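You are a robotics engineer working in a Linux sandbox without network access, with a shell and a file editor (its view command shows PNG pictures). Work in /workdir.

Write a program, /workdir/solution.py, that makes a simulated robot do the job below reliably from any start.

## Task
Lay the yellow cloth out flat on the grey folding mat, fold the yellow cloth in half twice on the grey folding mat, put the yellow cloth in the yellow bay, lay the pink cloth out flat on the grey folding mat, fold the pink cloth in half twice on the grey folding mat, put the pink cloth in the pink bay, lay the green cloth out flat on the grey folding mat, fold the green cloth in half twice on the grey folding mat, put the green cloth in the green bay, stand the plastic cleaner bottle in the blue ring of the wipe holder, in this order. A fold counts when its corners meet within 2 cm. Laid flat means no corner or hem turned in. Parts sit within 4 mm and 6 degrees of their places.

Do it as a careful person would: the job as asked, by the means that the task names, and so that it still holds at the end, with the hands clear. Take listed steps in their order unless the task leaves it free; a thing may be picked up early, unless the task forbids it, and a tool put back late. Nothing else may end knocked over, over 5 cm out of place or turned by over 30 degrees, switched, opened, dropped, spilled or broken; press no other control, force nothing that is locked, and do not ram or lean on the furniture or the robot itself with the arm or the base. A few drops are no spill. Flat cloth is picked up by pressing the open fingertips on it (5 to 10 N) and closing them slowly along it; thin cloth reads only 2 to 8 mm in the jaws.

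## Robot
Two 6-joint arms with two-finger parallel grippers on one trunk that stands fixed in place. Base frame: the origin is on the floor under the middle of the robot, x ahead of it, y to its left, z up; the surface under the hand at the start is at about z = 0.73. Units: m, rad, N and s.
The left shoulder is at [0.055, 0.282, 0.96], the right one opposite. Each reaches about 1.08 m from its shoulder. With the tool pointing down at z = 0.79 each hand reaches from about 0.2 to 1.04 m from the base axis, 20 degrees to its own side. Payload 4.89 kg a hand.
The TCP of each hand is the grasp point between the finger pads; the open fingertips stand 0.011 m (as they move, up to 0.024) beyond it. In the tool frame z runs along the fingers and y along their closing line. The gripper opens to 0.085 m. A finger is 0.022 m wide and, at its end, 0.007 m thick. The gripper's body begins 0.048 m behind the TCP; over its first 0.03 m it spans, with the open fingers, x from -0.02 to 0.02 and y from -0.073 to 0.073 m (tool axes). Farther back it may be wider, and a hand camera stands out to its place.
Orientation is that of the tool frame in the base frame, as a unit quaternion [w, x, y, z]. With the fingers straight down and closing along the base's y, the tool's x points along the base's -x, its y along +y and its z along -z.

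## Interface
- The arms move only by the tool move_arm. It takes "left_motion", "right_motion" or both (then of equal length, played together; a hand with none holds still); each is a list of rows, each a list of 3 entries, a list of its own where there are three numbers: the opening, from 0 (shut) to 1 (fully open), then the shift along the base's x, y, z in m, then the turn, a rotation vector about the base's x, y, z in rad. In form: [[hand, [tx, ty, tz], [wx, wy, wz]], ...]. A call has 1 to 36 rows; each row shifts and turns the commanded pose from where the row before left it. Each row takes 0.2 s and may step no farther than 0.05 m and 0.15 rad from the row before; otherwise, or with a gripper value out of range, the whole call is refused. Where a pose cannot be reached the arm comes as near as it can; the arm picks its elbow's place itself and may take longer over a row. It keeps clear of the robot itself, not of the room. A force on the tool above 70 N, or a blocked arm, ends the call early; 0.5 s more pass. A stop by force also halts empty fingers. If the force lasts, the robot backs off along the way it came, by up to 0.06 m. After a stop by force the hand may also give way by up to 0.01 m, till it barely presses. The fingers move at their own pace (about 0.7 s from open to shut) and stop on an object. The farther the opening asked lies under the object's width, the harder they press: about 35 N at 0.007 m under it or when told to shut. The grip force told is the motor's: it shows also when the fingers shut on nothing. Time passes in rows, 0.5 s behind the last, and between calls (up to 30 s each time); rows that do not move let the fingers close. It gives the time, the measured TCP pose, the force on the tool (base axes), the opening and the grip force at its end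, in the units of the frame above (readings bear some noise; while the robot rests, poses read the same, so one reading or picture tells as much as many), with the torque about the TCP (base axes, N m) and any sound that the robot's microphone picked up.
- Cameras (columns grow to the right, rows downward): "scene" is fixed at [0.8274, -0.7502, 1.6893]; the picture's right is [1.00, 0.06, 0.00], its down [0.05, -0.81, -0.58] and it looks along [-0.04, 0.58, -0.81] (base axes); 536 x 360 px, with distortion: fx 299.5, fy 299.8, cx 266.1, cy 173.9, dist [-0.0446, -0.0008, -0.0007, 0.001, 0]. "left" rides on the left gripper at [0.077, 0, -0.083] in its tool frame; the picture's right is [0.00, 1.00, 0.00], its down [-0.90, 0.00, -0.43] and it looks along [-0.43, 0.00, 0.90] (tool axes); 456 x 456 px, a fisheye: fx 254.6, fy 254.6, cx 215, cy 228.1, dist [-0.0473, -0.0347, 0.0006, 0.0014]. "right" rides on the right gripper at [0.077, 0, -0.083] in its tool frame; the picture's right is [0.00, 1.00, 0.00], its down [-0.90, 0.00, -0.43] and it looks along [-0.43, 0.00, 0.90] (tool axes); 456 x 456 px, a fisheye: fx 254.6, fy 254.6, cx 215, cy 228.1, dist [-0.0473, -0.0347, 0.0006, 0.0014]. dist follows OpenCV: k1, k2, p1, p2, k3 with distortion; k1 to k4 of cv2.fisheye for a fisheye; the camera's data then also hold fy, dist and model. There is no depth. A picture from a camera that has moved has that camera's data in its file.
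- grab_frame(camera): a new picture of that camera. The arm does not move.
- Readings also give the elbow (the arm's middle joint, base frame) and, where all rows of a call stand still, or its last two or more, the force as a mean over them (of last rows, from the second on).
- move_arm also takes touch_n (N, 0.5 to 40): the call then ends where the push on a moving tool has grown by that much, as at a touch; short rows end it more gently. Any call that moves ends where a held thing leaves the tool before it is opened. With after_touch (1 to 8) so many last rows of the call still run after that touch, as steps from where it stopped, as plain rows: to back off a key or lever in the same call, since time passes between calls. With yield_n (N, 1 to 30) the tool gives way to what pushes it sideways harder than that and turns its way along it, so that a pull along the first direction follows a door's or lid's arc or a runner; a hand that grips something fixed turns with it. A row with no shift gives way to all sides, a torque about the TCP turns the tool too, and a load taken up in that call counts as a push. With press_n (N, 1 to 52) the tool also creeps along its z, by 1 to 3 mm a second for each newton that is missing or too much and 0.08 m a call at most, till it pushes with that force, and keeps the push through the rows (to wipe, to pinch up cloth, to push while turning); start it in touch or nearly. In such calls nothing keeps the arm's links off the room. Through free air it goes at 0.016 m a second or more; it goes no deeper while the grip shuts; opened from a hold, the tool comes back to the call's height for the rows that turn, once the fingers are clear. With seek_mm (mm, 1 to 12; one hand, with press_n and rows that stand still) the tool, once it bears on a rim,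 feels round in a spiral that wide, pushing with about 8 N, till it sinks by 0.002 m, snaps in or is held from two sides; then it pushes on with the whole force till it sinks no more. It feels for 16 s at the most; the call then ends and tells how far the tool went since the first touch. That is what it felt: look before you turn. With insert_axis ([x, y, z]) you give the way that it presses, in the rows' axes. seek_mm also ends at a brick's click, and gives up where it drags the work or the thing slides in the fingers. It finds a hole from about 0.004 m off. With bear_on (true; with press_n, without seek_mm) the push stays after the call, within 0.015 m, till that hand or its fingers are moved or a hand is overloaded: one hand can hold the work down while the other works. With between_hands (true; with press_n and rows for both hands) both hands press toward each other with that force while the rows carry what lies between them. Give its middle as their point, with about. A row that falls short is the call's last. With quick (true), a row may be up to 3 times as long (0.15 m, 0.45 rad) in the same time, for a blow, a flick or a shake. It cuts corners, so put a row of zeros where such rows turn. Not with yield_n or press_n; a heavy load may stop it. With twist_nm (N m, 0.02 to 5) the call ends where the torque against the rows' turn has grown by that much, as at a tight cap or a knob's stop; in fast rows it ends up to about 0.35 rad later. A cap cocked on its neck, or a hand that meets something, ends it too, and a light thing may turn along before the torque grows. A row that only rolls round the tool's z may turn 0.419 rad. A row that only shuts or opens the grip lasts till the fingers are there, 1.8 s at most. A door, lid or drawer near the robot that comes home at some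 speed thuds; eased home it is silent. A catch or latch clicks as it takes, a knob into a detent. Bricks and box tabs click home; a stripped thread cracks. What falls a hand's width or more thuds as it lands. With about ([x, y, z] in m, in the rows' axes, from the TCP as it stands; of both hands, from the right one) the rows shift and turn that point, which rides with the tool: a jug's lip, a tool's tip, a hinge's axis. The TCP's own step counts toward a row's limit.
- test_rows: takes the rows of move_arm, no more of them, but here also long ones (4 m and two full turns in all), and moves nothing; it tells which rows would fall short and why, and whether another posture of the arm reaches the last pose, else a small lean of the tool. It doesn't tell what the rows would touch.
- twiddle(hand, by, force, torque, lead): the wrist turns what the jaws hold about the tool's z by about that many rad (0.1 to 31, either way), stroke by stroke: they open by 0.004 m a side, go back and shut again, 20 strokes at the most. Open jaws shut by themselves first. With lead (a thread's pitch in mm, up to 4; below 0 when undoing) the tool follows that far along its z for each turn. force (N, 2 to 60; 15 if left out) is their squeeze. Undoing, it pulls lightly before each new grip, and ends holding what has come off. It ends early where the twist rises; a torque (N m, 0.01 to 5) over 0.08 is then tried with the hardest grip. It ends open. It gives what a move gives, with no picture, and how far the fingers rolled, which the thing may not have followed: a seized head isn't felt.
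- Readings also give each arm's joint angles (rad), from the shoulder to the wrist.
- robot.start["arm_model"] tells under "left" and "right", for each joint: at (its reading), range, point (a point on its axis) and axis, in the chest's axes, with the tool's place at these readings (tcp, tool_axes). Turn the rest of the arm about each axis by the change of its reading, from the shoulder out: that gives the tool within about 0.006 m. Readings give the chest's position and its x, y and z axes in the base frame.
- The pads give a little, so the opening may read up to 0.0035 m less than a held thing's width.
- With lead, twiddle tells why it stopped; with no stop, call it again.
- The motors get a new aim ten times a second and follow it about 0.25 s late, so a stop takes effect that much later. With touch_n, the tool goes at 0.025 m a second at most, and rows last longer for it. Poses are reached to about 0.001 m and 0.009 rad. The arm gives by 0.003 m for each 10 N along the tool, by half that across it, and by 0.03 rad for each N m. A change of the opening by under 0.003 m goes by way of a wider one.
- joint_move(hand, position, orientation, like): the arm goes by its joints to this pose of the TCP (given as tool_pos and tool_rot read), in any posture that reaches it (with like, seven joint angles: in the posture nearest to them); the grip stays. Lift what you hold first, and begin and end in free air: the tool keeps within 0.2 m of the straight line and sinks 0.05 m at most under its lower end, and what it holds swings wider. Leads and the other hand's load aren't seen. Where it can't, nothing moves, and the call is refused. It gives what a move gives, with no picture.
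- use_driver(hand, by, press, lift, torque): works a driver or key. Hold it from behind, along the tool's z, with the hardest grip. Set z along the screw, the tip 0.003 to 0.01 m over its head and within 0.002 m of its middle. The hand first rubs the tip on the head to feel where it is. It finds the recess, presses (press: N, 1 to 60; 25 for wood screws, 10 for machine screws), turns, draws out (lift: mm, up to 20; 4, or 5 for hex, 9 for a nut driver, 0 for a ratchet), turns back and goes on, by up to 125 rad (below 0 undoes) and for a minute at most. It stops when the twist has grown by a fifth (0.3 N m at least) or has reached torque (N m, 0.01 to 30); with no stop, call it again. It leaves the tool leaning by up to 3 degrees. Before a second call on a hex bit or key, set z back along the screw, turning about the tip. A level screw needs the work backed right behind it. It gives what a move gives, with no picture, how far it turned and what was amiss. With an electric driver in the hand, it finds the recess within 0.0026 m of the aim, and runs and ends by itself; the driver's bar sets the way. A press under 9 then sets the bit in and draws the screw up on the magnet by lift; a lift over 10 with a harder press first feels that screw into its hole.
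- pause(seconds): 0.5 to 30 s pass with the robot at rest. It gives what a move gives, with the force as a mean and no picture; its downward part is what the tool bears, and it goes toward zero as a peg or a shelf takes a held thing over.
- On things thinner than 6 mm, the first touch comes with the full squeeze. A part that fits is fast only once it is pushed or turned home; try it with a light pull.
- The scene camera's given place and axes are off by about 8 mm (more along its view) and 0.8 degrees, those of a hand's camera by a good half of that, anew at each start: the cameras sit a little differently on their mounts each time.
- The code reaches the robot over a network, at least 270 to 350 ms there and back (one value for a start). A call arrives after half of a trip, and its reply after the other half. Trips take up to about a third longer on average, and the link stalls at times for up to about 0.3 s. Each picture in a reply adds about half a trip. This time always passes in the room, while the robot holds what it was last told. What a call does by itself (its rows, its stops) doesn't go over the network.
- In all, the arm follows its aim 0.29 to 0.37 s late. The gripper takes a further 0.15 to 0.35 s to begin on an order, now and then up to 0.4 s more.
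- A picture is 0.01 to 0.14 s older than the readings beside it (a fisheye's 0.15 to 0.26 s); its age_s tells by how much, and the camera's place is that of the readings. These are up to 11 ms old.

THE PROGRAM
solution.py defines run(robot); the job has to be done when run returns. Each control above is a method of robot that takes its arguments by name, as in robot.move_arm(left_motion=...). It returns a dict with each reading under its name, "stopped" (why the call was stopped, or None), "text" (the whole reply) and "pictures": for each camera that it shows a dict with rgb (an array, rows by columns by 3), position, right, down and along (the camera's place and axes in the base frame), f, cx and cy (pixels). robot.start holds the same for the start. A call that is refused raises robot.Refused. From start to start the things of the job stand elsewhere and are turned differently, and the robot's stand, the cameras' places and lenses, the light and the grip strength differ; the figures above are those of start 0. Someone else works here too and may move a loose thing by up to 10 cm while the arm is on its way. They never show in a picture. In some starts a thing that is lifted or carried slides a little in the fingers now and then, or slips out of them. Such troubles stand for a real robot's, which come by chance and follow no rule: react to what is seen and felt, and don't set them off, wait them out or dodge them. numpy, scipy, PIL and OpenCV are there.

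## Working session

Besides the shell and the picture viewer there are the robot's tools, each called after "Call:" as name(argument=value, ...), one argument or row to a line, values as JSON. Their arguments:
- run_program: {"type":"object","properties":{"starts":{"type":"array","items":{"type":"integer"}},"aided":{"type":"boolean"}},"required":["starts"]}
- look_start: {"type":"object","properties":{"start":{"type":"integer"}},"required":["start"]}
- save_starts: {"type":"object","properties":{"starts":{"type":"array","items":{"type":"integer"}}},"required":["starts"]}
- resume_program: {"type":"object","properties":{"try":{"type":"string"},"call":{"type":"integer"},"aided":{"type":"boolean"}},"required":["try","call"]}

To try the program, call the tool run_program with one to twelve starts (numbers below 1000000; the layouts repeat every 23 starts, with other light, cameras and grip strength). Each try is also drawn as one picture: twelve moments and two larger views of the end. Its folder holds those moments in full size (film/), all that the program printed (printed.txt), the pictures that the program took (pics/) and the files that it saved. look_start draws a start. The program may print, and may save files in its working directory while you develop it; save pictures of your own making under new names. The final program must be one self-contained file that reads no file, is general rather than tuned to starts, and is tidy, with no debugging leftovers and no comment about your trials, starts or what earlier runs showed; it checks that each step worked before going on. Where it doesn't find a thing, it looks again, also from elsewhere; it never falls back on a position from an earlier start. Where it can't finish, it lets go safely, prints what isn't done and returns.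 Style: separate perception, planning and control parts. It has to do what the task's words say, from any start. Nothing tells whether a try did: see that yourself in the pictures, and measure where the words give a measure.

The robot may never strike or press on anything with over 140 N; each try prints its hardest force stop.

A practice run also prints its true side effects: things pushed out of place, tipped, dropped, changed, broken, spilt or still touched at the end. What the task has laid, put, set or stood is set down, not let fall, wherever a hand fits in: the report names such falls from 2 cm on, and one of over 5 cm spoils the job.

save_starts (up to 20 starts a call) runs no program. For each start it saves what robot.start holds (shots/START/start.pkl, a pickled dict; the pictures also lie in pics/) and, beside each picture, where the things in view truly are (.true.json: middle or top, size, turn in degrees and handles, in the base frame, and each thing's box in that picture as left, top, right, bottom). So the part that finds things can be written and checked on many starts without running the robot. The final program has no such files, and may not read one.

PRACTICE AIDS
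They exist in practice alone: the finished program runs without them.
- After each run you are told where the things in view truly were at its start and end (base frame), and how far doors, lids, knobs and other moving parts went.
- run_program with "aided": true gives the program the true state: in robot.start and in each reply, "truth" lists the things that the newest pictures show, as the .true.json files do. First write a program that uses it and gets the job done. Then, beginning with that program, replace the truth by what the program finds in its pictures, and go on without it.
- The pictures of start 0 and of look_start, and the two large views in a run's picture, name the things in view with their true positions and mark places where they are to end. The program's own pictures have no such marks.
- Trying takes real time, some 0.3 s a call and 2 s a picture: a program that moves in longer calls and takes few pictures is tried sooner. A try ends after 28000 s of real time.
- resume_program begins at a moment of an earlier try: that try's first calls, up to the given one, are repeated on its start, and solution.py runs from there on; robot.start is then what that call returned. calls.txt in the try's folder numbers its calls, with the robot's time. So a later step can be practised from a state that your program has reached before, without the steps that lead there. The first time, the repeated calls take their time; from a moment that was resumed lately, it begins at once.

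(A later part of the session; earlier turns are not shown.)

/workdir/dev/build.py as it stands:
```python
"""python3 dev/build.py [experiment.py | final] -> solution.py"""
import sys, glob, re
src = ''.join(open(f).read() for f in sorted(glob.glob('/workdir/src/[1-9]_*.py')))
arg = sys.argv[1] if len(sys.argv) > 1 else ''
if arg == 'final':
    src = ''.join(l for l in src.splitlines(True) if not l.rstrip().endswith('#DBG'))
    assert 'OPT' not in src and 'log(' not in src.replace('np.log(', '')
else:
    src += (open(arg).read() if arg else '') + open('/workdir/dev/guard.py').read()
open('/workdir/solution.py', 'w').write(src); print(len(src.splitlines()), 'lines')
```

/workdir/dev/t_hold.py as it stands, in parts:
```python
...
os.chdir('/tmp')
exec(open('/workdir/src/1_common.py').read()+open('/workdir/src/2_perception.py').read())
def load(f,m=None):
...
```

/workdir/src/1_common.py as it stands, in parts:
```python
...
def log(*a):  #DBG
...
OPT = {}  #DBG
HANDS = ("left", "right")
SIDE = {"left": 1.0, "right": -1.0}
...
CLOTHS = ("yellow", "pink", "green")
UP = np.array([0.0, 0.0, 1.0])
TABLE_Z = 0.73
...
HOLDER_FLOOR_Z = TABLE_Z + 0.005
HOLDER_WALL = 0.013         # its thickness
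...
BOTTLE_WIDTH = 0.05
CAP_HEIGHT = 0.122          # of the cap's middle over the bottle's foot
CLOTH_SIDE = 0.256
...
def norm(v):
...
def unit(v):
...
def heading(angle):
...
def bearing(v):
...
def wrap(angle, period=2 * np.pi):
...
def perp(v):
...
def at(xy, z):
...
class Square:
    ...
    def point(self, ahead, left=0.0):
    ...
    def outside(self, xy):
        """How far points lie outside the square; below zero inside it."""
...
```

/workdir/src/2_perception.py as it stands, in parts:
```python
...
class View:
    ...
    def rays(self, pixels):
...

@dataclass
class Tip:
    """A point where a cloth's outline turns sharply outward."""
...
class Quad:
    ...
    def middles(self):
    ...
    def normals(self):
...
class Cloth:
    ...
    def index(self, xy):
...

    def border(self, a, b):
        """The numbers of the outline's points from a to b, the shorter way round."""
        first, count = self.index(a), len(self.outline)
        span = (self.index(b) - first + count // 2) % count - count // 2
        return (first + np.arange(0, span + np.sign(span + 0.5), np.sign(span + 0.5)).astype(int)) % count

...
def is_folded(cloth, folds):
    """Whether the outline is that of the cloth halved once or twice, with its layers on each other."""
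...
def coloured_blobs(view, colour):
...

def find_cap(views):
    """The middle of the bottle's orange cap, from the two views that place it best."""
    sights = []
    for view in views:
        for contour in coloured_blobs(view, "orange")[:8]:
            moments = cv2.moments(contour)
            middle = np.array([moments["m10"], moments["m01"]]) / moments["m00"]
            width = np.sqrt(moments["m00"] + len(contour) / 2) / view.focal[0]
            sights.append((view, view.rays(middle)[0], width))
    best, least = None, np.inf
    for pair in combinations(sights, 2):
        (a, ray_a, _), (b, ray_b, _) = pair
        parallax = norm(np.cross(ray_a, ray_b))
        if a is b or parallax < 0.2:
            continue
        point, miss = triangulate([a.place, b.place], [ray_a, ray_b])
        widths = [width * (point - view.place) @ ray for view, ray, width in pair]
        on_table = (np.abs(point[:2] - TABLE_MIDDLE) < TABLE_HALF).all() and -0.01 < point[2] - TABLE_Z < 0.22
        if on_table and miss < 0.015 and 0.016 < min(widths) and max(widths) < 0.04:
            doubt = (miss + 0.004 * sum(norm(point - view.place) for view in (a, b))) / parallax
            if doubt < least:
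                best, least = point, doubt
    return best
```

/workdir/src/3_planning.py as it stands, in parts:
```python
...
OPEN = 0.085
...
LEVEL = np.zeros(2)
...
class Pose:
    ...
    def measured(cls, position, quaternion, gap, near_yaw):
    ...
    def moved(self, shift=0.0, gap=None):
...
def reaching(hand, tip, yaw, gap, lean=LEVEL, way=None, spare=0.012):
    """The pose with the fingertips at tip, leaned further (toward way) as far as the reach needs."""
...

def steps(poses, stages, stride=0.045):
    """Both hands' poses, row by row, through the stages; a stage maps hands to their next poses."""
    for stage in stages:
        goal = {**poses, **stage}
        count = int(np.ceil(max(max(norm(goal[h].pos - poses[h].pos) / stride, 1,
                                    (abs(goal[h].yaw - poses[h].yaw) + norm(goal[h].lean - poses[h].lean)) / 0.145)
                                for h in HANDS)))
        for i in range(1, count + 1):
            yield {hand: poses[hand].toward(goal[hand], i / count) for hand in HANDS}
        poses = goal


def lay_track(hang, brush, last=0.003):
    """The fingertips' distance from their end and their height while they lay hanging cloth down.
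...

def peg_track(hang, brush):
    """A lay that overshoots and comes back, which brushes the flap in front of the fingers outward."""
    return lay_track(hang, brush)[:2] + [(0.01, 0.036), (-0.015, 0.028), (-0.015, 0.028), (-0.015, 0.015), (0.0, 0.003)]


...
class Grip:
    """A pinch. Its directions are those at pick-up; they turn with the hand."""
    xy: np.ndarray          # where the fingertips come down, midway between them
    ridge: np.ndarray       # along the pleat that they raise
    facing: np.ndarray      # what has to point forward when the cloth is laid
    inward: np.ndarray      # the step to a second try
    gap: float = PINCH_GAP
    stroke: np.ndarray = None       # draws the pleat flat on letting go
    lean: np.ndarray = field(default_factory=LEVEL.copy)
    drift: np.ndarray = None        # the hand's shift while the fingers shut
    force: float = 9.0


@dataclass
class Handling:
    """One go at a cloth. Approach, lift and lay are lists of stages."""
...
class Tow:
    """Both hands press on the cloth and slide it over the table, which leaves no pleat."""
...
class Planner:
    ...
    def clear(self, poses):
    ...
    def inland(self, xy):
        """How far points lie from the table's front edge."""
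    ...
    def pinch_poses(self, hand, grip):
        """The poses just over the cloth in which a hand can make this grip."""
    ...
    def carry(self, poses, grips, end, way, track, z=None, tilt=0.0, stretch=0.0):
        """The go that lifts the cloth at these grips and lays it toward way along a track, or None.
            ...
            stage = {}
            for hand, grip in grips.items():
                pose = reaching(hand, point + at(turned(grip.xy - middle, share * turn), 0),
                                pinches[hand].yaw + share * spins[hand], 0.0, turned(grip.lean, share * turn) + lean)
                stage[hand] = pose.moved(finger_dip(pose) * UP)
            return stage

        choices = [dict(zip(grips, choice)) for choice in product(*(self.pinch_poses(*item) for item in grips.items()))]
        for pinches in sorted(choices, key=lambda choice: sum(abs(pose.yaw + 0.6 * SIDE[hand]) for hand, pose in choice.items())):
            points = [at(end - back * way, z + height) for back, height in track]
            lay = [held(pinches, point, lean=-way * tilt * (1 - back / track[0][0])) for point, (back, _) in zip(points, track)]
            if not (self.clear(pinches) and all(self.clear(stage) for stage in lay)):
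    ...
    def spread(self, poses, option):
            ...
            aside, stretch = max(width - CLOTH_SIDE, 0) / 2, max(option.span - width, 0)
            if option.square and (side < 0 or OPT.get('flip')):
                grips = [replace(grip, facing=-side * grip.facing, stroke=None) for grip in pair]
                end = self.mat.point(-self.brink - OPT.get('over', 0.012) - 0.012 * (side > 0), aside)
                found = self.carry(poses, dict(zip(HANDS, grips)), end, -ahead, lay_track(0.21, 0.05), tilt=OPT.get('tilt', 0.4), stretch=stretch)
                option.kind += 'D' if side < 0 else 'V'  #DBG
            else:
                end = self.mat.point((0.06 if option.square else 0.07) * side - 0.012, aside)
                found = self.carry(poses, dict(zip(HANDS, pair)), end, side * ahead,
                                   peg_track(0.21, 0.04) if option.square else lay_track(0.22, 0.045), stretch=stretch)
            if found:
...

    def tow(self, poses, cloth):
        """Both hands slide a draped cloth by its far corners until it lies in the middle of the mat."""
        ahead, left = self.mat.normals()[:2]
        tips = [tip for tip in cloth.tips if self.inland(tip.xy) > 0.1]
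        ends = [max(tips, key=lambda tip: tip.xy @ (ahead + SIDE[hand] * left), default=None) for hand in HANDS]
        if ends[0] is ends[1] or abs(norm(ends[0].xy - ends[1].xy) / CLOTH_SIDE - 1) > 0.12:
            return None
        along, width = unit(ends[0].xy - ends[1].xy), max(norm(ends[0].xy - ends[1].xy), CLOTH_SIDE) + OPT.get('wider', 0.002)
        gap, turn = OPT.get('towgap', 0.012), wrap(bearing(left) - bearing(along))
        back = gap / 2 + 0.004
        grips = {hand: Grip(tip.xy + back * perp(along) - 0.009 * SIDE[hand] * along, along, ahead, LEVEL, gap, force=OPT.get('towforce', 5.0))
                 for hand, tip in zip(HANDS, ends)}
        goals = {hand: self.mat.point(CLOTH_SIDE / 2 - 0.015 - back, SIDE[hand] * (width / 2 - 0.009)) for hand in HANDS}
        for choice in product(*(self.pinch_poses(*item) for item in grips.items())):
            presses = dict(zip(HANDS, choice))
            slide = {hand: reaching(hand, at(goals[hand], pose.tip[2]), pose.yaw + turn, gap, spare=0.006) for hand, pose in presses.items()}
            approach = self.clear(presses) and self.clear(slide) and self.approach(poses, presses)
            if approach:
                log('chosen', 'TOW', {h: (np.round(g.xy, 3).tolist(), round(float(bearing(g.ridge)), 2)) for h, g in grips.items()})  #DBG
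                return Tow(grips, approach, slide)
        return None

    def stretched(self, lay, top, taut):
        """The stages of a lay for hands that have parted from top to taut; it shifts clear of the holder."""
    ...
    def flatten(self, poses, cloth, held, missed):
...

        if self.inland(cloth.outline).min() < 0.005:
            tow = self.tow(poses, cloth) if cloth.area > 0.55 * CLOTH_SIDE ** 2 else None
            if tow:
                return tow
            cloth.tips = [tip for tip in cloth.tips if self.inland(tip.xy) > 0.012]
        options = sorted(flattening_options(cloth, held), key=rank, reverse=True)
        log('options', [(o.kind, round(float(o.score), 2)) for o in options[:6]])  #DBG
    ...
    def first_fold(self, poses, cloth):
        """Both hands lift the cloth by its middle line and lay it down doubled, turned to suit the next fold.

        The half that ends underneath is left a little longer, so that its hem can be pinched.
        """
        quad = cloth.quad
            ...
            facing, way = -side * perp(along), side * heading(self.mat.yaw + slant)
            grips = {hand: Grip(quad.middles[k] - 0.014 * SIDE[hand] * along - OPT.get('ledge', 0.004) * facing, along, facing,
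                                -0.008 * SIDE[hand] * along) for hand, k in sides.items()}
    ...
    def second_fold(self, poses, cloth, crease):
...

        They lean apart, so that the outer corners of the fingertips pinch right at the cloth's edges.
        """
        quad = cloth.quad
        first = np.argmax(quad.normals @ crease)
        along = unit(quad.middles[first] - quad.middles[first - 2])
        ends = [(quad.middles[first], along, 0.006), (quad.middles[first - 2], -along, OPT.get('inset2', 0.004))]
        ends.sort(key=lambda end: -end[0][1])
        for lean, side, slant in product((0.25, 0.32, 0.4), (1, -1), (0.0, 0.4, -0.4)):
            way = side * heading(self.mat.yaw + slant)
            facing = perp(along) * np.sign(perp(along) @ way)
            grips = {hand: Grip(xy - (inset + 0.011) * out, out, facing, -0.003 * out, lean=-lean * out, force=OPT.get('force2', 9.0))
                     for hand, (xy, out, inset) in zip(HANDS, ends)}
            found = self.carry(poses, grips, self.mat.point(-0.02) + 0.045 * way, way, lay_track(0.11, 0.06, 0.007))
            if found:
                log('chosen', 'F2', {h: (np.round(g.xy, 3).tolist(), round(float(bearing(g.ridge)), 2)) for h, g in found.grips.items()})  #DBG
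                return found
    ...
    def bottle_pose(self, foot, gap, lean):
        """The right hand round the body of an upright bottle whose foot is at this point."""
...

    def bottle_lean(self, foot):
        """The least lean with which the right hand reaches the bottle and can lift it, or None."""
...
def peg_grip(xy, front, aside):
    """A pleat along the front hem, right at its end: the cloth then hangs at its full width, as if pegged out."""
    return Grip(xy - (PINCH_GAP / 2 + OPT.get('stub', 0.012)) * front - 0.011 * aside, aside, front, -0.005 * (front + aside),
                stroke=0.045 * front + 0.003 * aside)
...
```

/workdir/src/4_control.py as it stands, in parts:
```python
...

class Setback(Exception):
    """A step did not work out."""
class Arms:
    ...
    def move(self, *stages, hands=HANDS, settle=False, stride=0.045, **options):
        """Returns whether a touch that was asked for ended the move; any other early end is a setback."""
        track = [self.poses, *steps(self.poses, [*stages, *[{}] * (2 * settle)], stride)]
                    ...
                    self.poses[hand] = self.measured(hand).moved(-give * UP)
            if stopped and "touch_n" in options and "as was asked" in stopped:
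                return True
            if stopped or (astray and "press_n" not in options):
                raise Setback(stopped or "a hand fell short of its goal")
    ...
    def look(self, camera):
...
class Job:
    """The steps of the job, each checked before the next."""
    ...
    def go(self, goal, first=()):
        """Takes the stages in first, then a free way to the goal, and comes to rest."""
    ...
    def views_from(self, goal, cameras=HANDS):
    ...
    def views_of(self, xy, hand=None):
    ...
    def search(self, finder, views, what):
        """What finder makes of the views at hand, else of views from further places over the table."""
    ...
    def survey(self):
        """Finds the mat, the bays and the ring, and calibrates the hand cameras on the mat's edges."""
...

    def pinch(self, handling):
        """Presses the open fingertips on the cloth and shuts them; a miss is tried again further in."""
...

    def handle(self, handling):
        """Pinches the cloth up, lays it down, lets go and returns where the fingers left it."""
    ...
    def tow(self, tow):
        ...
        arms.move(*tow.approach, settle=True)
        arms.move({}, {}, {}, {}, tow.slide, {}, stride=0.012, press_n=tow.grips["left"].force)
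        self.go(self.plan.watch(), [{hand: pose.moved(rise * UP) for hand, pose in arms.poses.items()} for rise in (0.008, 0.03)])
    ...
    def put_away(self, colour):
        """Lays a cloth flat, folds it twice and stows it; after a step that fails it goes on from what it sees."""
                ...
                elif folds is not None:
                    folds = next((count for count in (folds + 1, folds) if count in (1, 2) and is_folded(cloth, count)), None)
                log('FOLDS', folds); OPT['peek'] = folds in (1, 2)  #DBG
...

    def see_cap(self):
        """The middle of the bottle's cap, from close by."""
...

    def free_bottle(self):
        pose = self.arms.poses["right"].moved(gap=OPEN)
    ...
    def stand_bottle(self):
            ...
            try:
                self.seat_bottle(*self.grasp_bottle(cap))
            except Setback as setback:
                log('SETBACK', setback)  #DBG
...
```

View /workdir/view/m.png

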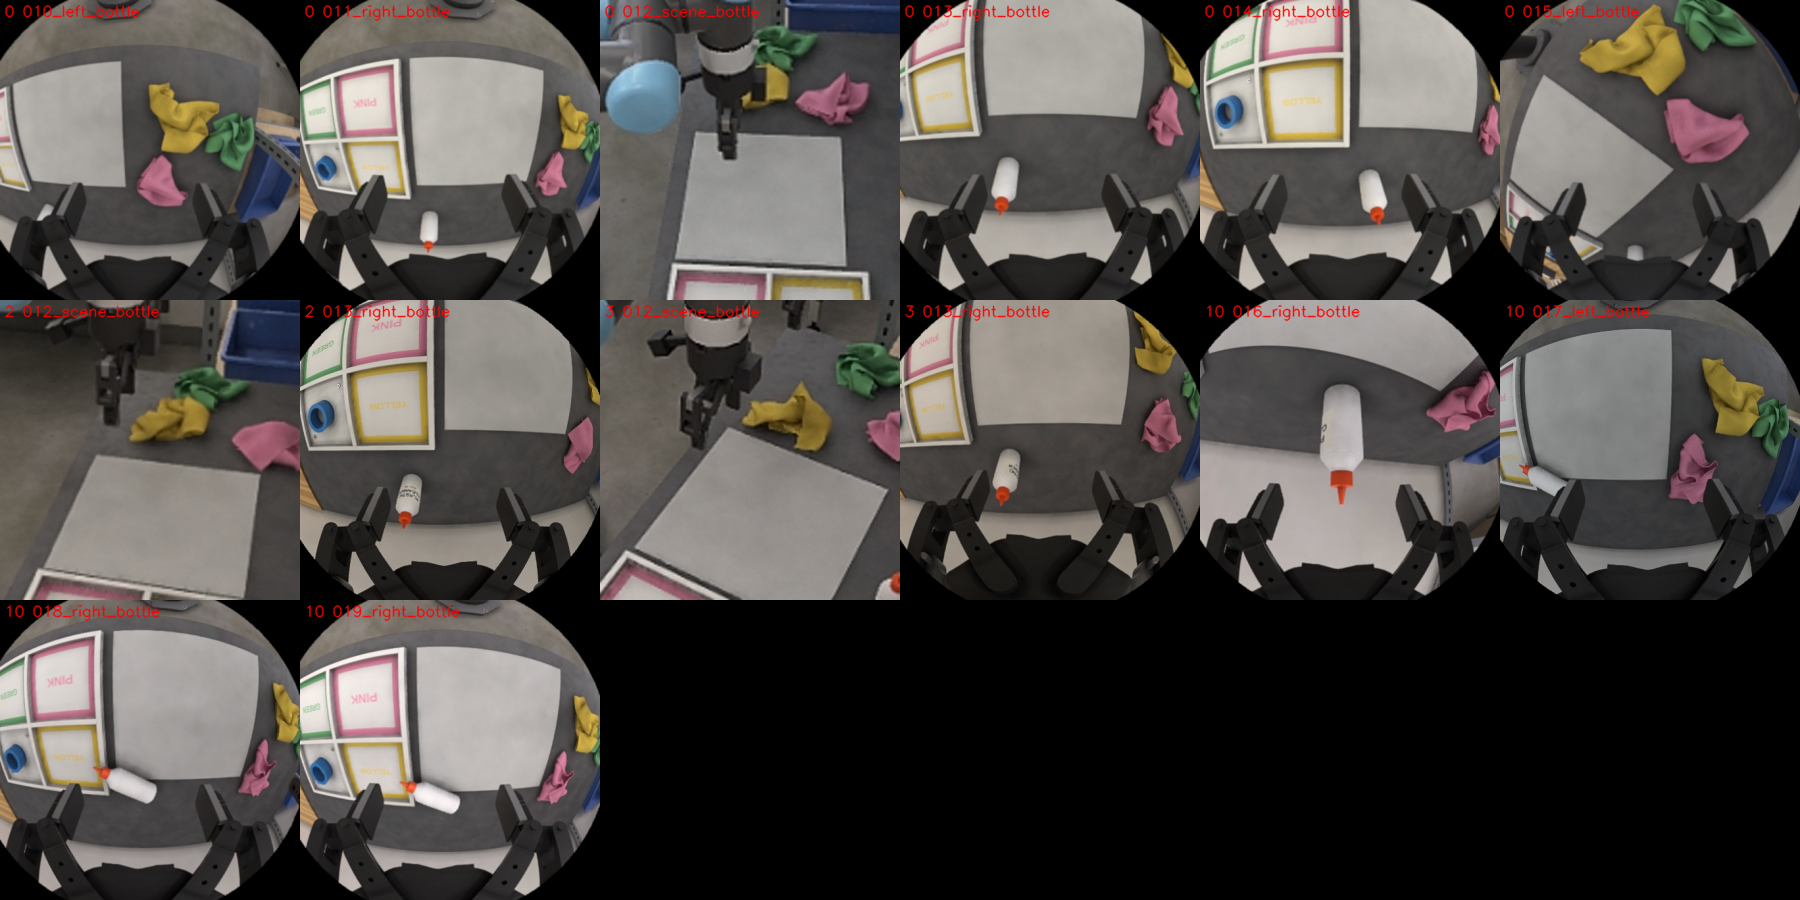

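```bash
cd /workdir; python3 - <<'E'
p='/workdir/src/3_planning.py'; s=open(p).read()
s=s.replace('''    force: float = 9.0


@dataclass
class Handling:''','''    peel: np.ndarray = None         # first slides the top layer this far, to bare the one under it


@dataclass
class Handling:''')
old=s[s.index('    def tow(self, poses, cloth):'):s.index('    def stretched(')]
new='''    def tow(self, poses, cloth):
        """Both hands slide a spread cloth by its far corners until it lies in the middle of the mat."""
        ahead, left = self.mat.normals()[:2]
        tips = [tip for tip in cloth.tips if self.inland(tip.xy) > 0.1]
        ends = [max(tips, key=lambda tip: tip.xy @ (ahead + SIDE[hand] * left), default=None) for hand in HANDS]
        if ends[0] is ends[1] or abs(norm(ends[0].xy - ends[1].xy) / CLOTH_SIDE - 1) > 0.12:
            return None
        along, width = unit(ends[0].xy - ends[1].xy), max(norm(ends[0].xy - ends[1].xy), CLOTH_SIDE) + 0.002
        gap, turn = 0.012, wrap(bearing(left) - bearing(along))
        back, inset, ridge = (0.011, 0.012, perp(along)) if OPT.get('lengthwise') else (0.012, 0.01, along)
        grips = {hand: Grip(tip.xy + back * perp(along) - inset * SIDE[hand] * along, ridge, ahead, LEVEL, gap)
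                 for hand, tip in zip(HANDS, ends)}
        goals = {hand: self.mat.point(CLOTH_SIDE / 2 - 0.012 - back, SIDE[hand] * (width / 2 - inset)) for hand in HANDS}
        choices = [dict(zip(HANDS, choice)) for choice in product(*(self.pinch_poses(*item) for item in grips.items()))]
        for presses in sorted(choices, key=awkwardness):
            slide = {hand: reaching(hand, at(goals[hand], pose.tip[2]), pose.yaw + turn, gap, spare=0.006) for hand, pose in presses.items()}
            approach = self.clear(presses) and self.clear(slide) and self.approach(poses, presses)
            if approach:
                log('chosen', 'TOW', {h: (np.round(g.xy, 3).tolist(), round(float(bearing(g.ridge)), 2)) for h, g in grips.items()})  #DBG
                return Tow(grips, approach, slide)
        return None

'''
s=s.replace(old,new)
s=s.replace("key=lambda choice: sum(abs(pose.yaw + 0.6 * SIDE[hand]) for hand, pose in choice.items())):","key=awkwardness):")
s=s.replace('''def steps(poses, stages, stride=0.045):''','''def awkwardness(poses):
    """How far the hands are turned from where their cameras point away from each other."""
    return sum(abs(pose.yaw + 0.6 * SIDE[hand]) for hand, pose in poses.items())


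def steps(poses, stages, stride=0.045):''')
s=s.replace('''            if option.square and (side < 0 or OPT.get('flip')):''','''            if option.square:''')
s=s.replace('''end = self.mat.point(-self.brink - OPT.get('over', 0.012) - 0.012 * (side > 0), aside)''','''end = self.mat.point(-self.brink - (0.01 if side < 0 else 0.022), aside)''')
s=s.replace('''tilt=OPT.get('tilt', 0.4), stretch=stretch)''','''tilt=0.4, stretch=stretch)''')
s=s.replace('''                end = self.mat.point((0.06 if option.square else 0.07) * side - 0.012, aside)
                found = self.carry(poses, dict(zip(HANDS, pair)), end, side * ahead,
                                   peg_track(0.21, 0.04) if option.square else lay_track(0.22, 0.045), stretch=stretch)''','''                end = self.mat.point(0.07 * side - 0.012, aside)
                found = self.carry(poses, dict(zip(HANDS, pair)), end, side * ahead, lay_track(0.22, 0.045), stretch=stretch)''')
s=s.replace(s[s.index('def peg_track('):s.index('@dataclass\nclass Grip:')],'')
s=s.replace("OPT.get('stub', 0.012)","0.012")
s=s.replace('''        if self.inland(cloth.outline).min() < 0.005:
            tow = self.tow(poses, cloth) if cloth.area > 0.55 * CLOTH_SIDE ** 2 else None
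            if tow:
                return tow
            cloth.tips = [tip for tip in cloth.tips if self.inland(tip.xy) > 0.012]
''','''        draped = self.inland(cloth.outline).min() < 0.005 and cloth.area > 0.55 * CLOTH_SIDE ** 2
        off_mat = self.mat.outside(cloth.quad.corners).max() > 0 and cloth.area > 0.96 * CLOTH_SIDE ** 2
        tow = self.tow(poses, cloth) if draped or off_mat else None
        if tow:
            return tow
        cloth.tips = [tip for tip in cloth.tips if self.inland(tip.xy) > 0.012]
''')
s=s.replace('''        """Both hands lift the cloth by its middle line and lay it down doubled, turned to suit the next fold.

        The half that ends underneath is left a little longer, so that its hem can be pinched.
        """''','''        """Both hands lift the cloth by its middle line and lay it down doubled, turned to suit the next fold."""''')
s=s.replace("OPT.get('ledge', 0.004)","0.002")
old=s[s.index('        They lean apart, so that the outer corners'):s.index('            found = self.carry(poses, grips, self.mat.point(-0.02) + 0.045 * way')]
new='''        They lean apart, so that the outer corners of the fingertips pinch right at the cloth's edges.
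        A pinch takes only the layer that it touches, so the top hem is first slid off the one under it.
        """
        quad = cloth.quad
        first = np.argmax(quad.normals @ crease)
        along = unit(quad.middles[first] - quad.middles[first - 2])
        ends = [(cloth.border_point(quad.middles[first]), along, OPT.get('inset1', 0.005), None),
                (cloth.border_point(quad.middles[first - 2]), -along, OPT.get('inset2', 0.004), OPT.get('peel', 0.012) * along)]
        ends.sort(key=lambda end: -end[0][1])
        for lean, side, slant in product((OPT.get('lean2', 0.3), 0.45), (1, -1), (0.0, 0.4, -0.4)):
            way = side * heading(self.mat.yaw + slant)
            facing = perp(along) * np.sign(perp(along) @ way)
            grips = {hand: Grip(xy - (inset + 0.011 * np.cos(lean)) * out, out, facing, -0.002 * out, lean=-lean * out, peel=peel)
                     for hand, (xy, out, inset, peel) in zip(HANDS, ends)}
'''
s=s.replace(old,new)
s=s.replace('''    def bottle_lean(self, foot):''','''    def bottle_track(self, foot, ring):
        """Where the bottle's foot goes on its way over the ring: low round the holder, if that way is free."""
        ahead, over = heading(self.mat.yaw), at(ring.centre, ring.top + 0.018)
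        beyond = max(bay.centre @ ahead + bay.side / 2 for bay in self.bays.values()) + HOLDER_WALL + BOTTLE_WIDTH / 2 + 0.014
        beside = ring.centre + 0.06 * unit(foot[:2] - ring.centre)
        low = [foot[:2], foot[:2] + max(beyond - foot[:2] @ ahead, 0) * ahead, beside + (beyond - beside @ ahead) * ahead]
        line = np.vstack([np.linspace(a, b, 12) for a, b in zip(low, low[1:])])
        if min(bay.outside(line).min() for bay in self.bays.values()) < HOLDER_WALL + BOTTLE_WIDTH / 2 + 0.003:
            low = low[:1]
        return [at(xy, foot[2] + 0.008) for xy in low] + [at(low[-1], over[2]), over]

    def bottle_lean(self, foot):''')
open(p,'w').write(s)

p='/workdir/src/2_perception.py'; s=open(p).read()
s=s.replace('''    def border(self, a, b):''','''    def border_point(self, xy):
        return self.outline[self.index(xy)]

    def border(self, a, b):''')
old=s[s.index('def find_cap(views):'):s.index('    best, least = None, np.inf\n    for pair in combinations(sights, 2):')]
new='''def cap_sights(view):
    """The ray to each orange patch, and the angle that the patch spans."""
    for contour in coloured_blobs(view, "orange")[:8]:
        moments = cv2.moments(contour)
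        middle = np.array([moments["m10"], moments["m01"]]) / moments["m00"]
        yield view.rays(middle)[0], np.sqrt(moments["m00"] + len(contour) / 2) / view.focal[0]


def shows_cap(view, cap):
    """Whether the bottle's cap is still at this point."""
    distance = norm(cap - view.place)
    log('SHOWS', [(round(norm(view.place + distance * ray - cap), 4), round(width * distance, 4)) for ray, width in cap_sights(view)])  #DBG
    return any(norm(view.place + distance * ray - cap) < 0.01 and 0.018 < width * distance < 0.034
               for ray, width in cap_sights(view))


def find_cap(views):
    """The middle of the bottle's orange cap, from the two views that place it best."""
    sights = [(view, *sight) for view in views for sight in cap_sights(view)]
'''
s=s.replace(old,new)
open(p,'w').write(s)

p='/workdir/src/4_control.py'; s=open(p).read()
s=s.replace('''            if stopped and "touch_n" in options and "as was asked" in stopped:
                return True
''','''            if stopped and options.keys() & {"touch_n", "seek_mm"} and not any(word in stopped for word in TROUBLE):
                return True
''')
s=s.replace('''class Setback(Exception):''','''TROUBLE = ("its limit", "left the tool", "blocked")     # words in the robot's reasons for a stop
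PRESS_FORCE = 9.0


class Setback(Exception):''')
s=s.replace('''        """Returns whether a touch that was asked for ended the move; any other early end is a setback."""''','''        """Returns whether a touch or search that was asked for ended the move; any other early end is a setback."""''')
old=s[s.index('    def pinch(self, handling):'):s.index('    def handle(self, handling):')]
new='''    def peel(self, hand, pose, shift):
        """Slides the top layer a little way off the one under it and comes back to the pose."""
        start, lifted = pose.moved(at(0.3 * shift, 0)), 0.008 * UP
        self.arms.move({hand: start}, {}, {}, {}, {hand: start.moved(at(shift, 0))}, {},
                       hands=[hand], stride=0.004, press_n=PRESS_FORCE)
        self.arms.move({hand: self.arms.poses[hand].moved(lifted)}, {hand: pose.moved(lifted)}, {hand: pose}, hands=[hand], settle=True)
        if OPT.get('peek'): tag = self.arms.tag; self.arms.tag = 'p' + tag; self.arms.look(hand); self.arms.tag = tag  #DBG

    def shut(self, targets, grips):
        """Presses the open fingertips on the cloth, shuts them, and eases off so that they grip in full."""
        arms, hands = self.arms, list(targets)
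        closing = [{hand: pose.moved(gap=0.0) for hand, pose in targets.items()}]
        if OPT.get('nowait'): closing = [{hand: pose.moved(at(0.0006 * grips[hand].ridge, 0), 0.0) for hand, pose in targets.items()}] + [{}] * 5  #DBG
        if any(grips[hand].drift is not None for hand in hands):
            closing = [{hand: pose.moved(at(share * grips[hand].drift, 0), (1 - share) * pose.gap)
                        for hand, pose in targets.items()} for share in np.linspace(0, 1, 9)[1:]] + [{}, {}]
        arms.move(targets, {}, {}, *closing, hands=hands, press_n=PRESS_FORCE)
        eased = {hand: arms.measured(hand).moved(0.0005 * UP) for hand in hands}
        arms.move(eased, {}, hands=hands)
        for _ in range(2):
            if min(arms.reading[hand + "_finger_force"] for hand in hands) < 15:
                arms.move({}, {}, {}, hands=hands)

    def pinch(self, handling):
        """Pinches the cloth at each grip; a miss is tried again further in."""
        arms, grips = self.arms, handling.grips
        arms.move(*handling.approach, settle=True)
        targets = handling.approach[-1]
        for _ in range(2):
            for hand, pose in targets.items():
                if grips[hand].peel is not None:
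                    self.peel(hand, pose, grips[hand].peel)
            self.shut(targets, grips)
            targets = {hand: pose.moved(at(grips[hand].inward, 0), pose.gap + 0.004)
                       for hand, pose in targets.items() if arms.gap(hand) < 0.0013}
            log('PINCH', {h: arms.gap(h) for h in grips})  #DBG
            if not targets:
                return
            arms.move({hand: arms.poses[hand].moved(0.012 * UP) for hand in targets},
                      {hand: pose.moved(0.012 * UP) for hand, pose in targets.items()}, {}, {}, targets, hands=list(targets))
        raise Setback("the fingers shut on nothing")

'''
s=s.replace(old,new)
s=s.replace('''press_n=tow.grips["left"].force)''','''press_n=PRESS_FORCE)''')
s=s.replace('''if count in (1, 2) and is_folded(cloth, count)), None)''','''if count in (1, 2) and (is_folded(cloth, count) or (OPT.get('lax') and count == 2 and cloth.area < 0.02))), None)''')
old=s[s.index('    def see_cap(self):'):s.index('    def free_bottle(self):')]
new='''    def see_cap(self, views=()):
        """The middle of the bottle's cap, from close by."""
        plan = self.plan
        if plan.cap is not None:
            views = self.views_of(plan.cap[:2] - [0.15, 0], "right")
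        rough = self.search(find_cap, views, "bottle")
        if plan.cap is None or norm(rough - plan.cap) > 0.06:
            plan.cap = rough
            close = find_cap(self.views_of(rough[:2] - [0.15, 0], "right"))
            rough = rough if close is None else close
        plan.cap = rough
        log('CAP', rough)  #DBG
        return rough

    def grasp_bottle(self, cap):
        """Takes the upright bottle by its body; returns where its foot is and the hand's lean."""
        plan, arms = self.plan, self.arms
        foot = at(cap, cap[2] - CAP_HEIGHT if cap[2] - CAP_HEIGHT > TABLE_Z + 0.012 else TABLE_Z)
        lean = plan.bottle_lean(foot)
        if lean is None:
            raise Setback("the bottle is out of reach")
        grasp = plan.bottle_pose(foot, OPEN, lean)
        if not shows_cap(self.views_from({"right": grasp.moved(-0.1 * grasp.axis)}, ["right"])[0], cap):
            raise Setback("the bottle is not where it was")
        arms.move({"right": grasp}, hands=["right"], stride=0.02, settle=True)
        arms.move({"right": grasp.moved(gap=0.0)}, hands=["right"], settle=True)
        if abs(arms.gap("right") - BOTTLE_WIDTH) > 0.008:
            raise Setback("the fingers missed the bottle")
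        return foot, lean

    def seat_bottle(self, foot, lean):
        """Carries the held bottle over the ring, feels it in and lets go."""
        plan, arms, ring = self.plan, self.arms, self.ring

        def holding(point):
            return {"right": plan.bottle_pose(point, 0.0, lean)}

        def foot_height():
            return arms.measured("right").pos[2] - 0.078

        arms.move(*map(holding, plan.bottle_track(foot, ring)), hands=["right"], stride=0.03, settle=True)
        arms.look('right')  #DBG
        arms.move(holding(at(ring.centre, HOLDER_FLOOR_Z - 0.008)), hands=["right"], stride=0.004, touch_n=4.0)
        log('FOOT', foot_height())  #DBG
        if foot_height() > HOLDER_FLOOR_Z + 0.015:
            arms.move({}, {}, hands=["right"], press_n=10, seek_mm=8, insert_axis=[0, 0, -1])
            log('FOOT', foot_height())  #DBG
        self.free_bottle()

'''
s=s.replace(old,new)
s=s.replace('''            try:
                self.seat_bottle(*self.grasp_bottle(cap))''','''            try:
                if cap[2] < TABLE_Z + 0.09: raise Setback('lying')  #DBG
                self.seat_bottle(*self.grasp_bottle(cap))
                self.plan.cap = at(self.ring.centre, HOLDER_FLOOR_Z + CAP_HEIGHT)''')
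open(p,'w').write(s)
E
cat > dev/x12.py <<'E'

def run(robot):
    job = Job(robot)
    k = int(round(robot.start['pictures']['scene']['f'] * 100))
    rng = np.random.default_rng(k + 2)
    def vary():
        OPT.update(lengthwise=int(rng.choice([0, 1])), nowait=int(rng.choice([0, 1])), peel=float(rng.choice([0.011, 0.016])), lean2=float(rng.choice([0.27, 0.4])))
        if getattr(job, 'count', 0) >= 17: raise KeyboardInterrupt
        log('MODE', {k: v for k, v in OPT.items() if k != 'vary'})
    OPT.update(vary=vary, bottle_goes=3, lax=1)
    job.plan.random = rng
    job.survey()
    try: job.stand_bottle(); print('bottle')
    except Setback as e: log(e)
    try:
        for colour in CLOTHS: job.put_away(colour); print('stowed')
    except KeyboardInterrupt: pass
E
python3 dev/build.py dev/x12.py; for k in 0 10; do python3 dev/mock.py $k | grep -v NEAR; grep -a "chosen F2\|chosen TOW\|SHOWS\|CAP" /tmp/mock/log.txt | cut -c1-200; done
```

```text
1659 lines
bottle
stowed
stowed
t 477 {'pink': 9, 'green': 1, 'yellow': 7} [ 0.903 -0.513  0.735]
CAP [1.0896, -0.1899, 0.8513]
SHOWS [(np.float64(0.0004), np.float64(0.0269))]
CAP [0.9036, -0.513, 0.8559]
chosen TOW {'left': ([0.775, 0.062], -3.14), 'right': ([0.775, -0.172], -3.14)}
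chosen F2 {'left': ([0.814, -0.016], 0.9), 'right': ([0.752, -0.094], -2.25)}
chosen TOW {'left': ([0.775, 0.062], -3.14), 'right': ([0.775, -0.172], -3.14)}
chosen F2 {'left': ([0.814, -0.015], 0.9), 'right': ([0.752, -0.094], -2.25)}
bottle
stowed
stowed
t 489 {'pink': 9, 'green': 1, 'yellow': 7} [ 0.903 -0.513  0.735]
CAP [1.0309, -0.0199, 0.8513]
SHOWS [(np.float64(0.0002), np.float64(0.0269))]
CAP [0.9033, -0.5129, 0.8562]
chosen TOW {'left': ([0.774, 0.064], 1.57), 'right': ([0.774, -0.174], 1.57)}
chosen F2 {'left': ([0.815, -0.015], 0.89), 'right': ([0.752, -0.094], -2.25)}
chosen TOW {'left': ([0.774, 0.064], 1.57), 'right': ([0.774, -0.174], 1.57)}
chosen F2 {'left': ([0.814, -0.015], 0.89), 'right': ([0.751, -0.093], -2.25)}
```

Call:
run_program(
  starts=[11,12,13,14,15,16,17,18,19,20,21,22],
)

```text
start 11: the program ran to its end; ended at 508 s after 196 calls; force stops 0; side effects: none; picture: runs/012_start11/film.png
truly, at the start (base frame, m): yellow cloth middle [0.764, 0.237, 0.749]; grey folding mat top [0.795, -0.055, 0.733], turned -90.0 degrees; yellow bay top [0.903, -0.335, 0.735], turned -90.0 degrees; pink cloth middle [0.969, 0.185, 0.751]; pink bay top [0.725, -0.335, 0.735], turned -90.0 degrees; green cloth middle [0.814, 0.395, 0.746]; green bay top [0.725, -0.513, 0.735], turned -90.0 degrees; plastic cleaner bottle middle [1.068, -0.187, 0.804], turned -11.0 degrees
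truly, at the end (base frame, m): yellow cloth middle [0.773, -0.05, 0.739]; grey folding mat top [0.795, -0.055, 0.733], turned -90.0 degrees; yellow bay top [0.903, -0.335, 0.735], turned -90.0 degrees; pink cloth middle [0.969, 0.185, 0.751]; pink bay top [0.725, -0.335, 0.735], turned -90.0 degrees; green cloth middle [0.814, 0.395, 0.746]; green bay top [0.725, -0.513, 0.735], turned -90.0 degrees; plastic cleaner bottle middle [0.904, -0.513, 0.809], turned -25.0 degrees
bottle

start 12: the program ran to its end; ended at 521 s after 208 calls; force stops 0; side effects: none; picture: runs/012_start12/film.png
truly, at the start (base frame, m): yellow cloth middle [0.764, 0.237, 0.749]; grey folding mat top [0.795, -0.055, 0.733], turned -90.0 degrees; yellow bay top [0.903, -0.335, 0.735], turned -90.0 degrees; pink cloth middle [0.929, 0.192, 0.747]; pink bay top [0.725, -0.335, 0.735], turned -90.0 degrees; green cloth middle [0.814, 0.395, 0.746]; green bay top [0.725, -0.513, 0.735], turned -90.0 degrees; plastic cleaner bottle middle [1.094, -0.24, 0.804], turned 31.0 degrees; sample cup middle [0.88, 0.65, 1.13], turned 180.0 degrees; sample cup middle [0.97, 0.64, 1.13], turned 180.0 degrees
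truly, at the end (base frame, m): yellow cloth middle [0.896, -0.334, 0.744]; grey folding mat top [0.795, -0.055, 0.733], turned -90.0 degrees; yellow bay top [0.903, -0.335, 0.735], turned -90.0 degrees; pink cloth middle [0.764, -0.055, 0.735]; pink bay top [0.725, -0.335, 0.735], turned -90.0 degrees; green cloth middle [0.814, 0.395, 0.746]; green bay top [0.725, -0.513, 0.735], turned -90.0 degrees; plastic cleaner bottle middle [0.903, -0.514, 0.809], turned 17.0 degrees
bottle
stowed

start 13: the program ran to its end; ended at 458 s after 182 calls; force stops 0; side effects: none; picture: runs/012_start13/film.png
truly, at the start (base frame, m): yellow cloth middle [0.764, 0.237, 0.749]; grey folding mat top [0.795, -0.055, 0.733], turned -90.0 degrees; yellow bay top [0.903, -0.335, 0.735], turned -90.0 degrees; pink cloth middle [0.954, 0.206, 0.748]; pink bay top [0.725, -0.335, 0.735], turned -90.0 degrees; green cloth middle [0.814, 0.395, 0.746]; green bay top [0.725, -0.513, 0.735], turned -90.0 degrees; plastic cleaner bottle middle [1.056, -0.204, 0.804], turned -110.0 degrees
truly, at the end (base frame, m): yellow cloth middle [0.779, -0.088, 0.735]; grey folding mat top [0.795, -0.055, 0.733], turned -90.0 degrees; yellow bay top [0.903, -0.335, 0.735], turned -90.0 degrees; pink cloth middle [0.954, 0.206, 0.748]; pink bay top [0.725, -0.335, 0.735], turned -90.0 degrees; green cloth middle [0.814, 0.395, 0.746]; green bay top [0.725, -0.513, 0.735], turned -90.0 degrees; plastic cleaner bottle middle [0.903, -0.512, 0.809], turned -131.0 degrees
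bottle

start 14: the program ran to its end; ended at 561 s after 228 calls; force stops 0; side effects: none; picture: runs/012_start14/film.png
truly, at the start (base frame, m): yellow cloth middle [0.764, 0.237, 0.749]; grey folding mat top [0.795, -0.055, 0.733], turned -90.0 degrees; yellow bay top [0.903, -0.335, 0.735], turned -90.0 degrees; pink cloth middle [0.952, 0.2, 0.752]; pink bay top [0.725, -0.335, 0.735], turned -90.0 degrees; green cloth middle [0.814, 0.395, 0.746]; green bay top [0.725, -0.513, 0.735], turned -90.0 degrees; plastic cleaner bottle middle [1.057, -0.088, 0.804], turned -114.0 degrees
truly, at the end (base frame, m): yellow cloth middle [0.903, -0.338, 0.745]; grey folding mat top [0.795, -0.055, 0.733], turned -90.0 degrees; yellow bay top [0.903, -0.335, 0.735], turned -90.0 degrees; pink cloth middle [0.791, -0.121, 0.743]; pink bay top [0.725, -0.335, 0.735], turned -90.0 degrees; green cloth middle [0.814, 0.395, 0.746]; green bay top [0.725, -0.513, 0.735], turned -90.0 degrees; plastic cleaner bottle middle [0.902, -0.514, 0.809], turned -140.0 degrees
bottle
stowed

start 15: the program ran to its end; ended at 616 s after 239 calls; force stops 0; side effects: none; picture: runs/012_start15/film.png
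truly, at the start (base frame, m): yellow cloth middle [0.726, 0.2, 0.743]; grey folding mat top [0.795, -0.055, 0.733], turned -90.0 degrees; yellow bay top [0.903, -0.335, 0.735], turned -90.0 degrees; pink cloth middle [0.964, 0.201, 0.75]; pink bay top [0.725, -0.335, 0.735], turned -90.0 degrees; green cloth middle [0.814, 0.395, 0.746]; green bay top [0.725, -0.513, 0.735], turned -90.0 degrees; plastic cleaner bottle middle [1.064, -0.291, 0.804], turned 104.0 degrees; sample cup middle [0.88, 0.65, 1.13], turned 180.0 degrees
truly, at the end (base frame, m): yellow cloth middle [0.886, -0.334, 0.744]; grey folding mat top [0.795, -0.055, 0.733], turned -90.0 degrees; yellow bay top [0.903, -0.335, 0.735], turned -90.0 degrees; pink cloth middle [0.789, -0.048, 0.736]; pink bay top [0.725, -0.335, 0.735], turned -90.0 degrees; green cloth middle [0.814, 0.395, 0.746]; green bay top [0.725, -0.513, 0.735], turned -90.0 degrees; plastic cleaner bottle middle [0.904, -0.514, 0.809], turned 90.0 degrees
bottle
stowed

start 16: the program ran to its end; ended at 579 s after 219 calls; force stops 0; side effects: none; picture: runs/012_start16/film.png
truly, at the start (base frame, m): yellow cloth middle [0.764, 0.237, 0.749]; grey folding mat top [0.795, -0.055, 0.733], turned -90.0 degrees; yellow bay top [0.903, -0.335, 0.735], turned -90.0 degrees; pink cloth middle [0.977, 0.212, 0.748]; pink bay top [0.725, -0.335, 0.735], turned -90.0 degrees; green cloth middle [0.814, 0.395, 0.746]; green bay top [0.725, -0.513, 0.735], turned -90.0 degrees; plastic cleaner bottle middle [1.058, -0.107, 0.804], turned -168.0 degrees
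truly, at the end (base frame, m): yellow cloth middle [0.889, -0.335, 0.742]; grey folding mat top [0.795, -0.055, 0.733], turned -90.0 degrees; yellow bay top [0.903, -0.335, 0.735], turned -90.0 degrees; pink cloth middle [0.748, -0.079, 0.739]; pink bay top [0.725, -0.335, 0.735], turned -90.0 degrees; green cloth middle [0.814, 0.395, 0.746]; green bay top [0.725, -0.513, 0.735], turned -90.0 degrees; plastic cleaner bottle middle [0.902, -0.513, 0.809], turned 164.0 degrees
bottle
stowed

start 17: the program ran to its end; ended at 595 s after 231 calls; force stops 0; side effects: none; picture: runs/012_start17/film.png
truly, at the start (base frame, m): yellow cloth middle [0.764, 0.237, 0.749]; grey folding mat top [0.795, -0.055, 0.733], turned -90.0 degrees; yellow bay top [0.903, -0.335, 0.735], turned -90.0 degrees; pink cloth middle [0.951, 0.17, 0.746]; pink bay top [0.725, -0.335, 0.735], turned -90.0 degrees; green cloth middle [0.814, 0.395, 0.746]; green bay top [0.725, -0.513, 0.735], turned -90.0 degrees; plastic cleaner bottle middle [1.103, -0.228, 0.804], turned -120.0 degrees; sample cup middle [0.88, 0.65, 1.13], turned 180.0 degrees
truly, at the end (base frame, m): yellow cloth middle [0.885, -0.334, 0.74]; grey folding mat top [0.795, -0.055, 0.733], turned -90.0 degrees; yellow bay top [0.903, -0.335, 0.735], turned -90.0 degrees; pink cloth middle [0.714, -0.344, 0.743]; pink bay top [0.725, -0.335, 0.735], turned -90.0 degrees; green cloth middle [0.814, 0.395, 0.746]; green bay top [0.725, -0.513, 0.735], turned -90.0 degrees; plastic cleaner bottle middle [0.902, -0.513, 0.809], turned -140.0 degrees; sample cup middle [0.88, 0.65, 1.13], turned 180.0 degrees
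bottle
stowed
stowed

start 18: the program ran to its end; ended at 484 s after 181 calls; force stops 0; side effects: none; picture: runs/012_start18/film.png
truly, at the start (base frame, m): yellow cloth middle [0.764, 0.237, 0.749]; grey folding mat top [0.795, -0.055, 0.733], turned -90.0 degrees; yellow bay top [0.903, -0.335, 0.735], turned -90.0 degrees; pink cloth middle [0.931, 0.229, 0.746]; pink bay top [0.725, -0.335, 0.735], turned -90.0 degrees; green cloth middle [0.814, 0.395, 0.746]; green bay top [0.725, -0.513, 0.735], turned -90.0 degrees; plastic cleaner bottle middle [1.045, -0.179, 0.804], turned -48.0 degrees; sample cup middle [0.88, 0.65, 1.13], turned 180.0 degrees
truly, at the end (base frame, m): yellow cloth middle [0.792, -0.047, 0.735]; grey folding mat top [0.795, -0.055, 0.733], turned -90.0 degrees; yellow bay top [0.903, -0.335, 0.735], turned -90.0 degrees; pink cloth middle [0.931, 0.229, 0.746]; pink bay top [0.725, -0.335, 0.735], turned -90.0 degrees; green cloth middle [0.814, 0.395, 0.746]; green bay top [0.725, -0.513, 0.735], turned -90.0 degrees; plastic cleaner bottle middle [0.903, -0.513, 0.809], turned -70.0 degrees
bottle

start 19: the program ran to its end; ended at 581 s after 228 calls; force stops 0; side effects: none; picture: runs/012_start19/film.png
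truly, at the start (base frame, m): yellow cloth middle [0.764, 0.237, 0.749]; grey folding mat top [0.795, -0.055, 0.733], turned -90.0 degrees; yellow bay top [0.903, -0.335, 0.735], turned -90.0 degrees; pink cloth middle [0.979, 0.197, 0.746]; pink bay top [0.725, -0.335, 0.735], turned -90.0 degrees; green cloth middle [0.814, 0.395, 0.746]; green bay top [0.725, -0.513, 0.735], turned -90.0 degrees; plastic cleaner bottle middle [1.084, -0.19, 0.804], turned -58.0 degrees; sample cup middle [0.88, 0.65, 1.13], turned 180.0 degrees; sample cup middle [0.97, 0.64, 1.13], turned 180.0 degrees
truly, at the end (base frame, m): yellow cloth middle [0.895, -0.346, 0.744]; grey folding mat top [0.795, -0.055, 0.733], turned -90.0 degrees; yellow bay top [0.903, -0.335, 0.735], turned -90.0 degrees; pink cloth middle [0.675, -0.054, 0.729]; pink bay top [0.725, -0.335, 0.735], turned -90.0 degrees; green cloth middle [0.814, 0.395, 0.746]; green bay top [0.725, -0.513, 0.735], turned -90.0 degrees; plastic cleaner bottle middle [0.903, -0.514, 0.809], turned -80.0 degrees
bottle
stowed

start 20: the program ran to its end; ended at 538 s after 218 calls; force stops 0; side effects: none; picture: runs/012_start20/film.png
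truly, at the start (base frame, m): yellow cloth middle [0.764, 0.237, 0.749]; grey folding mat top [0.795, -0.055, 0.733], turned -90.0 degrees; yellow bay top [0.903, -0.335, 0.735], turned -90.0 degrees; pink cloth middle [0.94, 0.209, 0.75]; pink bay top [0.725, -0.335, 0.735], turned -90.0 degrees; green cloth middle [0.814, 0.395, 0.746]; green bay top [0.725, -0.513, 0.735], turned -90.0 degrees; plastic cleaner bottle middle [1.069, -0.321, 0.804], turned -18.0 degrees
truly, at the end (base frame, m): yellow cloth middle [0.897, -0.341, 0.75]; grey folding mat top [0.795, -0.055, 0.733], turned -90.0 degrees; yellow bay top [0.903, -0.335, 0.735], turned -90.0 degrees; pink cloth middle [0.823, -0.076, 0.743]; pink bay top [0.725, -0.335, 0.735], turned -90.0 degrees; green cloth middle [0.814, 0.395, 0.746]; green bay top [0.725, -0.513, 0.735], turned -90.0 degrees; plastic cleaner bottle middle [0.903, -0.514, 0.809], turned -25.0 degrees
bottle
stowed

start 21: the program ran to its end; ended at 575 s after 228 calls; force stops 0; side effects: none; picture: runs/012_start21/film.png
truly, at the start (base frame, m): yellow cloth middle [0.764, 0.237, 0.749]; grey folding mat top [0.795, -0.055, 0.733], turned -90.0 degrees; yellow bay top [0.903, -0.335, 0.735], turned -90.0 degrees; pink cloth middle [0.928, 0.181, 0.75]; pink bay top [0.725, -0.335, 0.735], turned -90.0 degrees; green cloth middle [0.814, 0.395, 0.746]; green bay top [0.725, -0.513, 0.735], turned -90.0 degrees; plastic cleaner bottle middle [1.071, -0.153, 0.804], turned -159.0 degrees; sample cup middle [0.88, 0.65, 1.13], turned 180.0 degrees; sample cup middle [0.97, 0.64, 1.13], turned 180.0 degrees
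truly, at the end (base frame, m): yellow cloth middle [0.894, -0.335, 0.745]; grey folding mat top [0.795, -0.055, 0.733], turned -90.0 degrees; yellow bay top [0.903, -0.335, 0.735], turned -90.0 degrees; pink cloth middle [0.754, -0.084, 0.745]; pink bay top [0.725, -0.335, 0.735], turned -90.0 degrees; green cloth middle [0.814, 0.395, 0.746]; green bay top [0.725, -0.513, 0.735], turned -90.0 degrees; plastic cleaner bottle middle [0.903, -0.514, 0.809], turned 177.0 degrees
bottle
stowed

start 22: the program ran to its end; ended at 567 s after 230 calls; force stops 0; side effects: none; picture: runs/012_start22/film.png
truly, at the start (base frame, m): yellow cloth middle [0.711, 0.199, 0.747]; grey folding mat top [0.795, -0.055, 0.733], turned -90.0 degrees; yellow bay top [0.903, -0.335, 0.735], turned -90.0 degrees; pink cloth middle [0.927, 0.189, 0.746]; pink bay top [0.725, -0.335, 0.735], turned -90.0 degrees; green cloth middle [0.814, 0.395, 0.746]; green bay top [0.725, -0.513, 0.735], turned -90.0 degrees; plastic cleaner bottle middle [1.052, -0.161, 0.804], turned 36.0 degrees
truly, at the end (base frame, m): yellow cloth middle [0.885, -0.345, 0.75]; grey folding mat top [0.795, -0.055, 0.733], turned -90.0 degrees; yellow bay top [0.903, -0.335, 0.735], turned -90.0 degrees; pink cloth middle [0.766, -0.066, 0.738]; pink bay top [0.725, -0.335, 0.735], turned -90.0 degrees; green cloth middle [0.814, 0.395, 0.746]; green bay top [0.725, -0.513, 0.735], turned -90.0 degrees; plastic cleaner bottle middle [0.904, -0.512, 0.809], turned 14.0 degrees
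bottle
stowed
```

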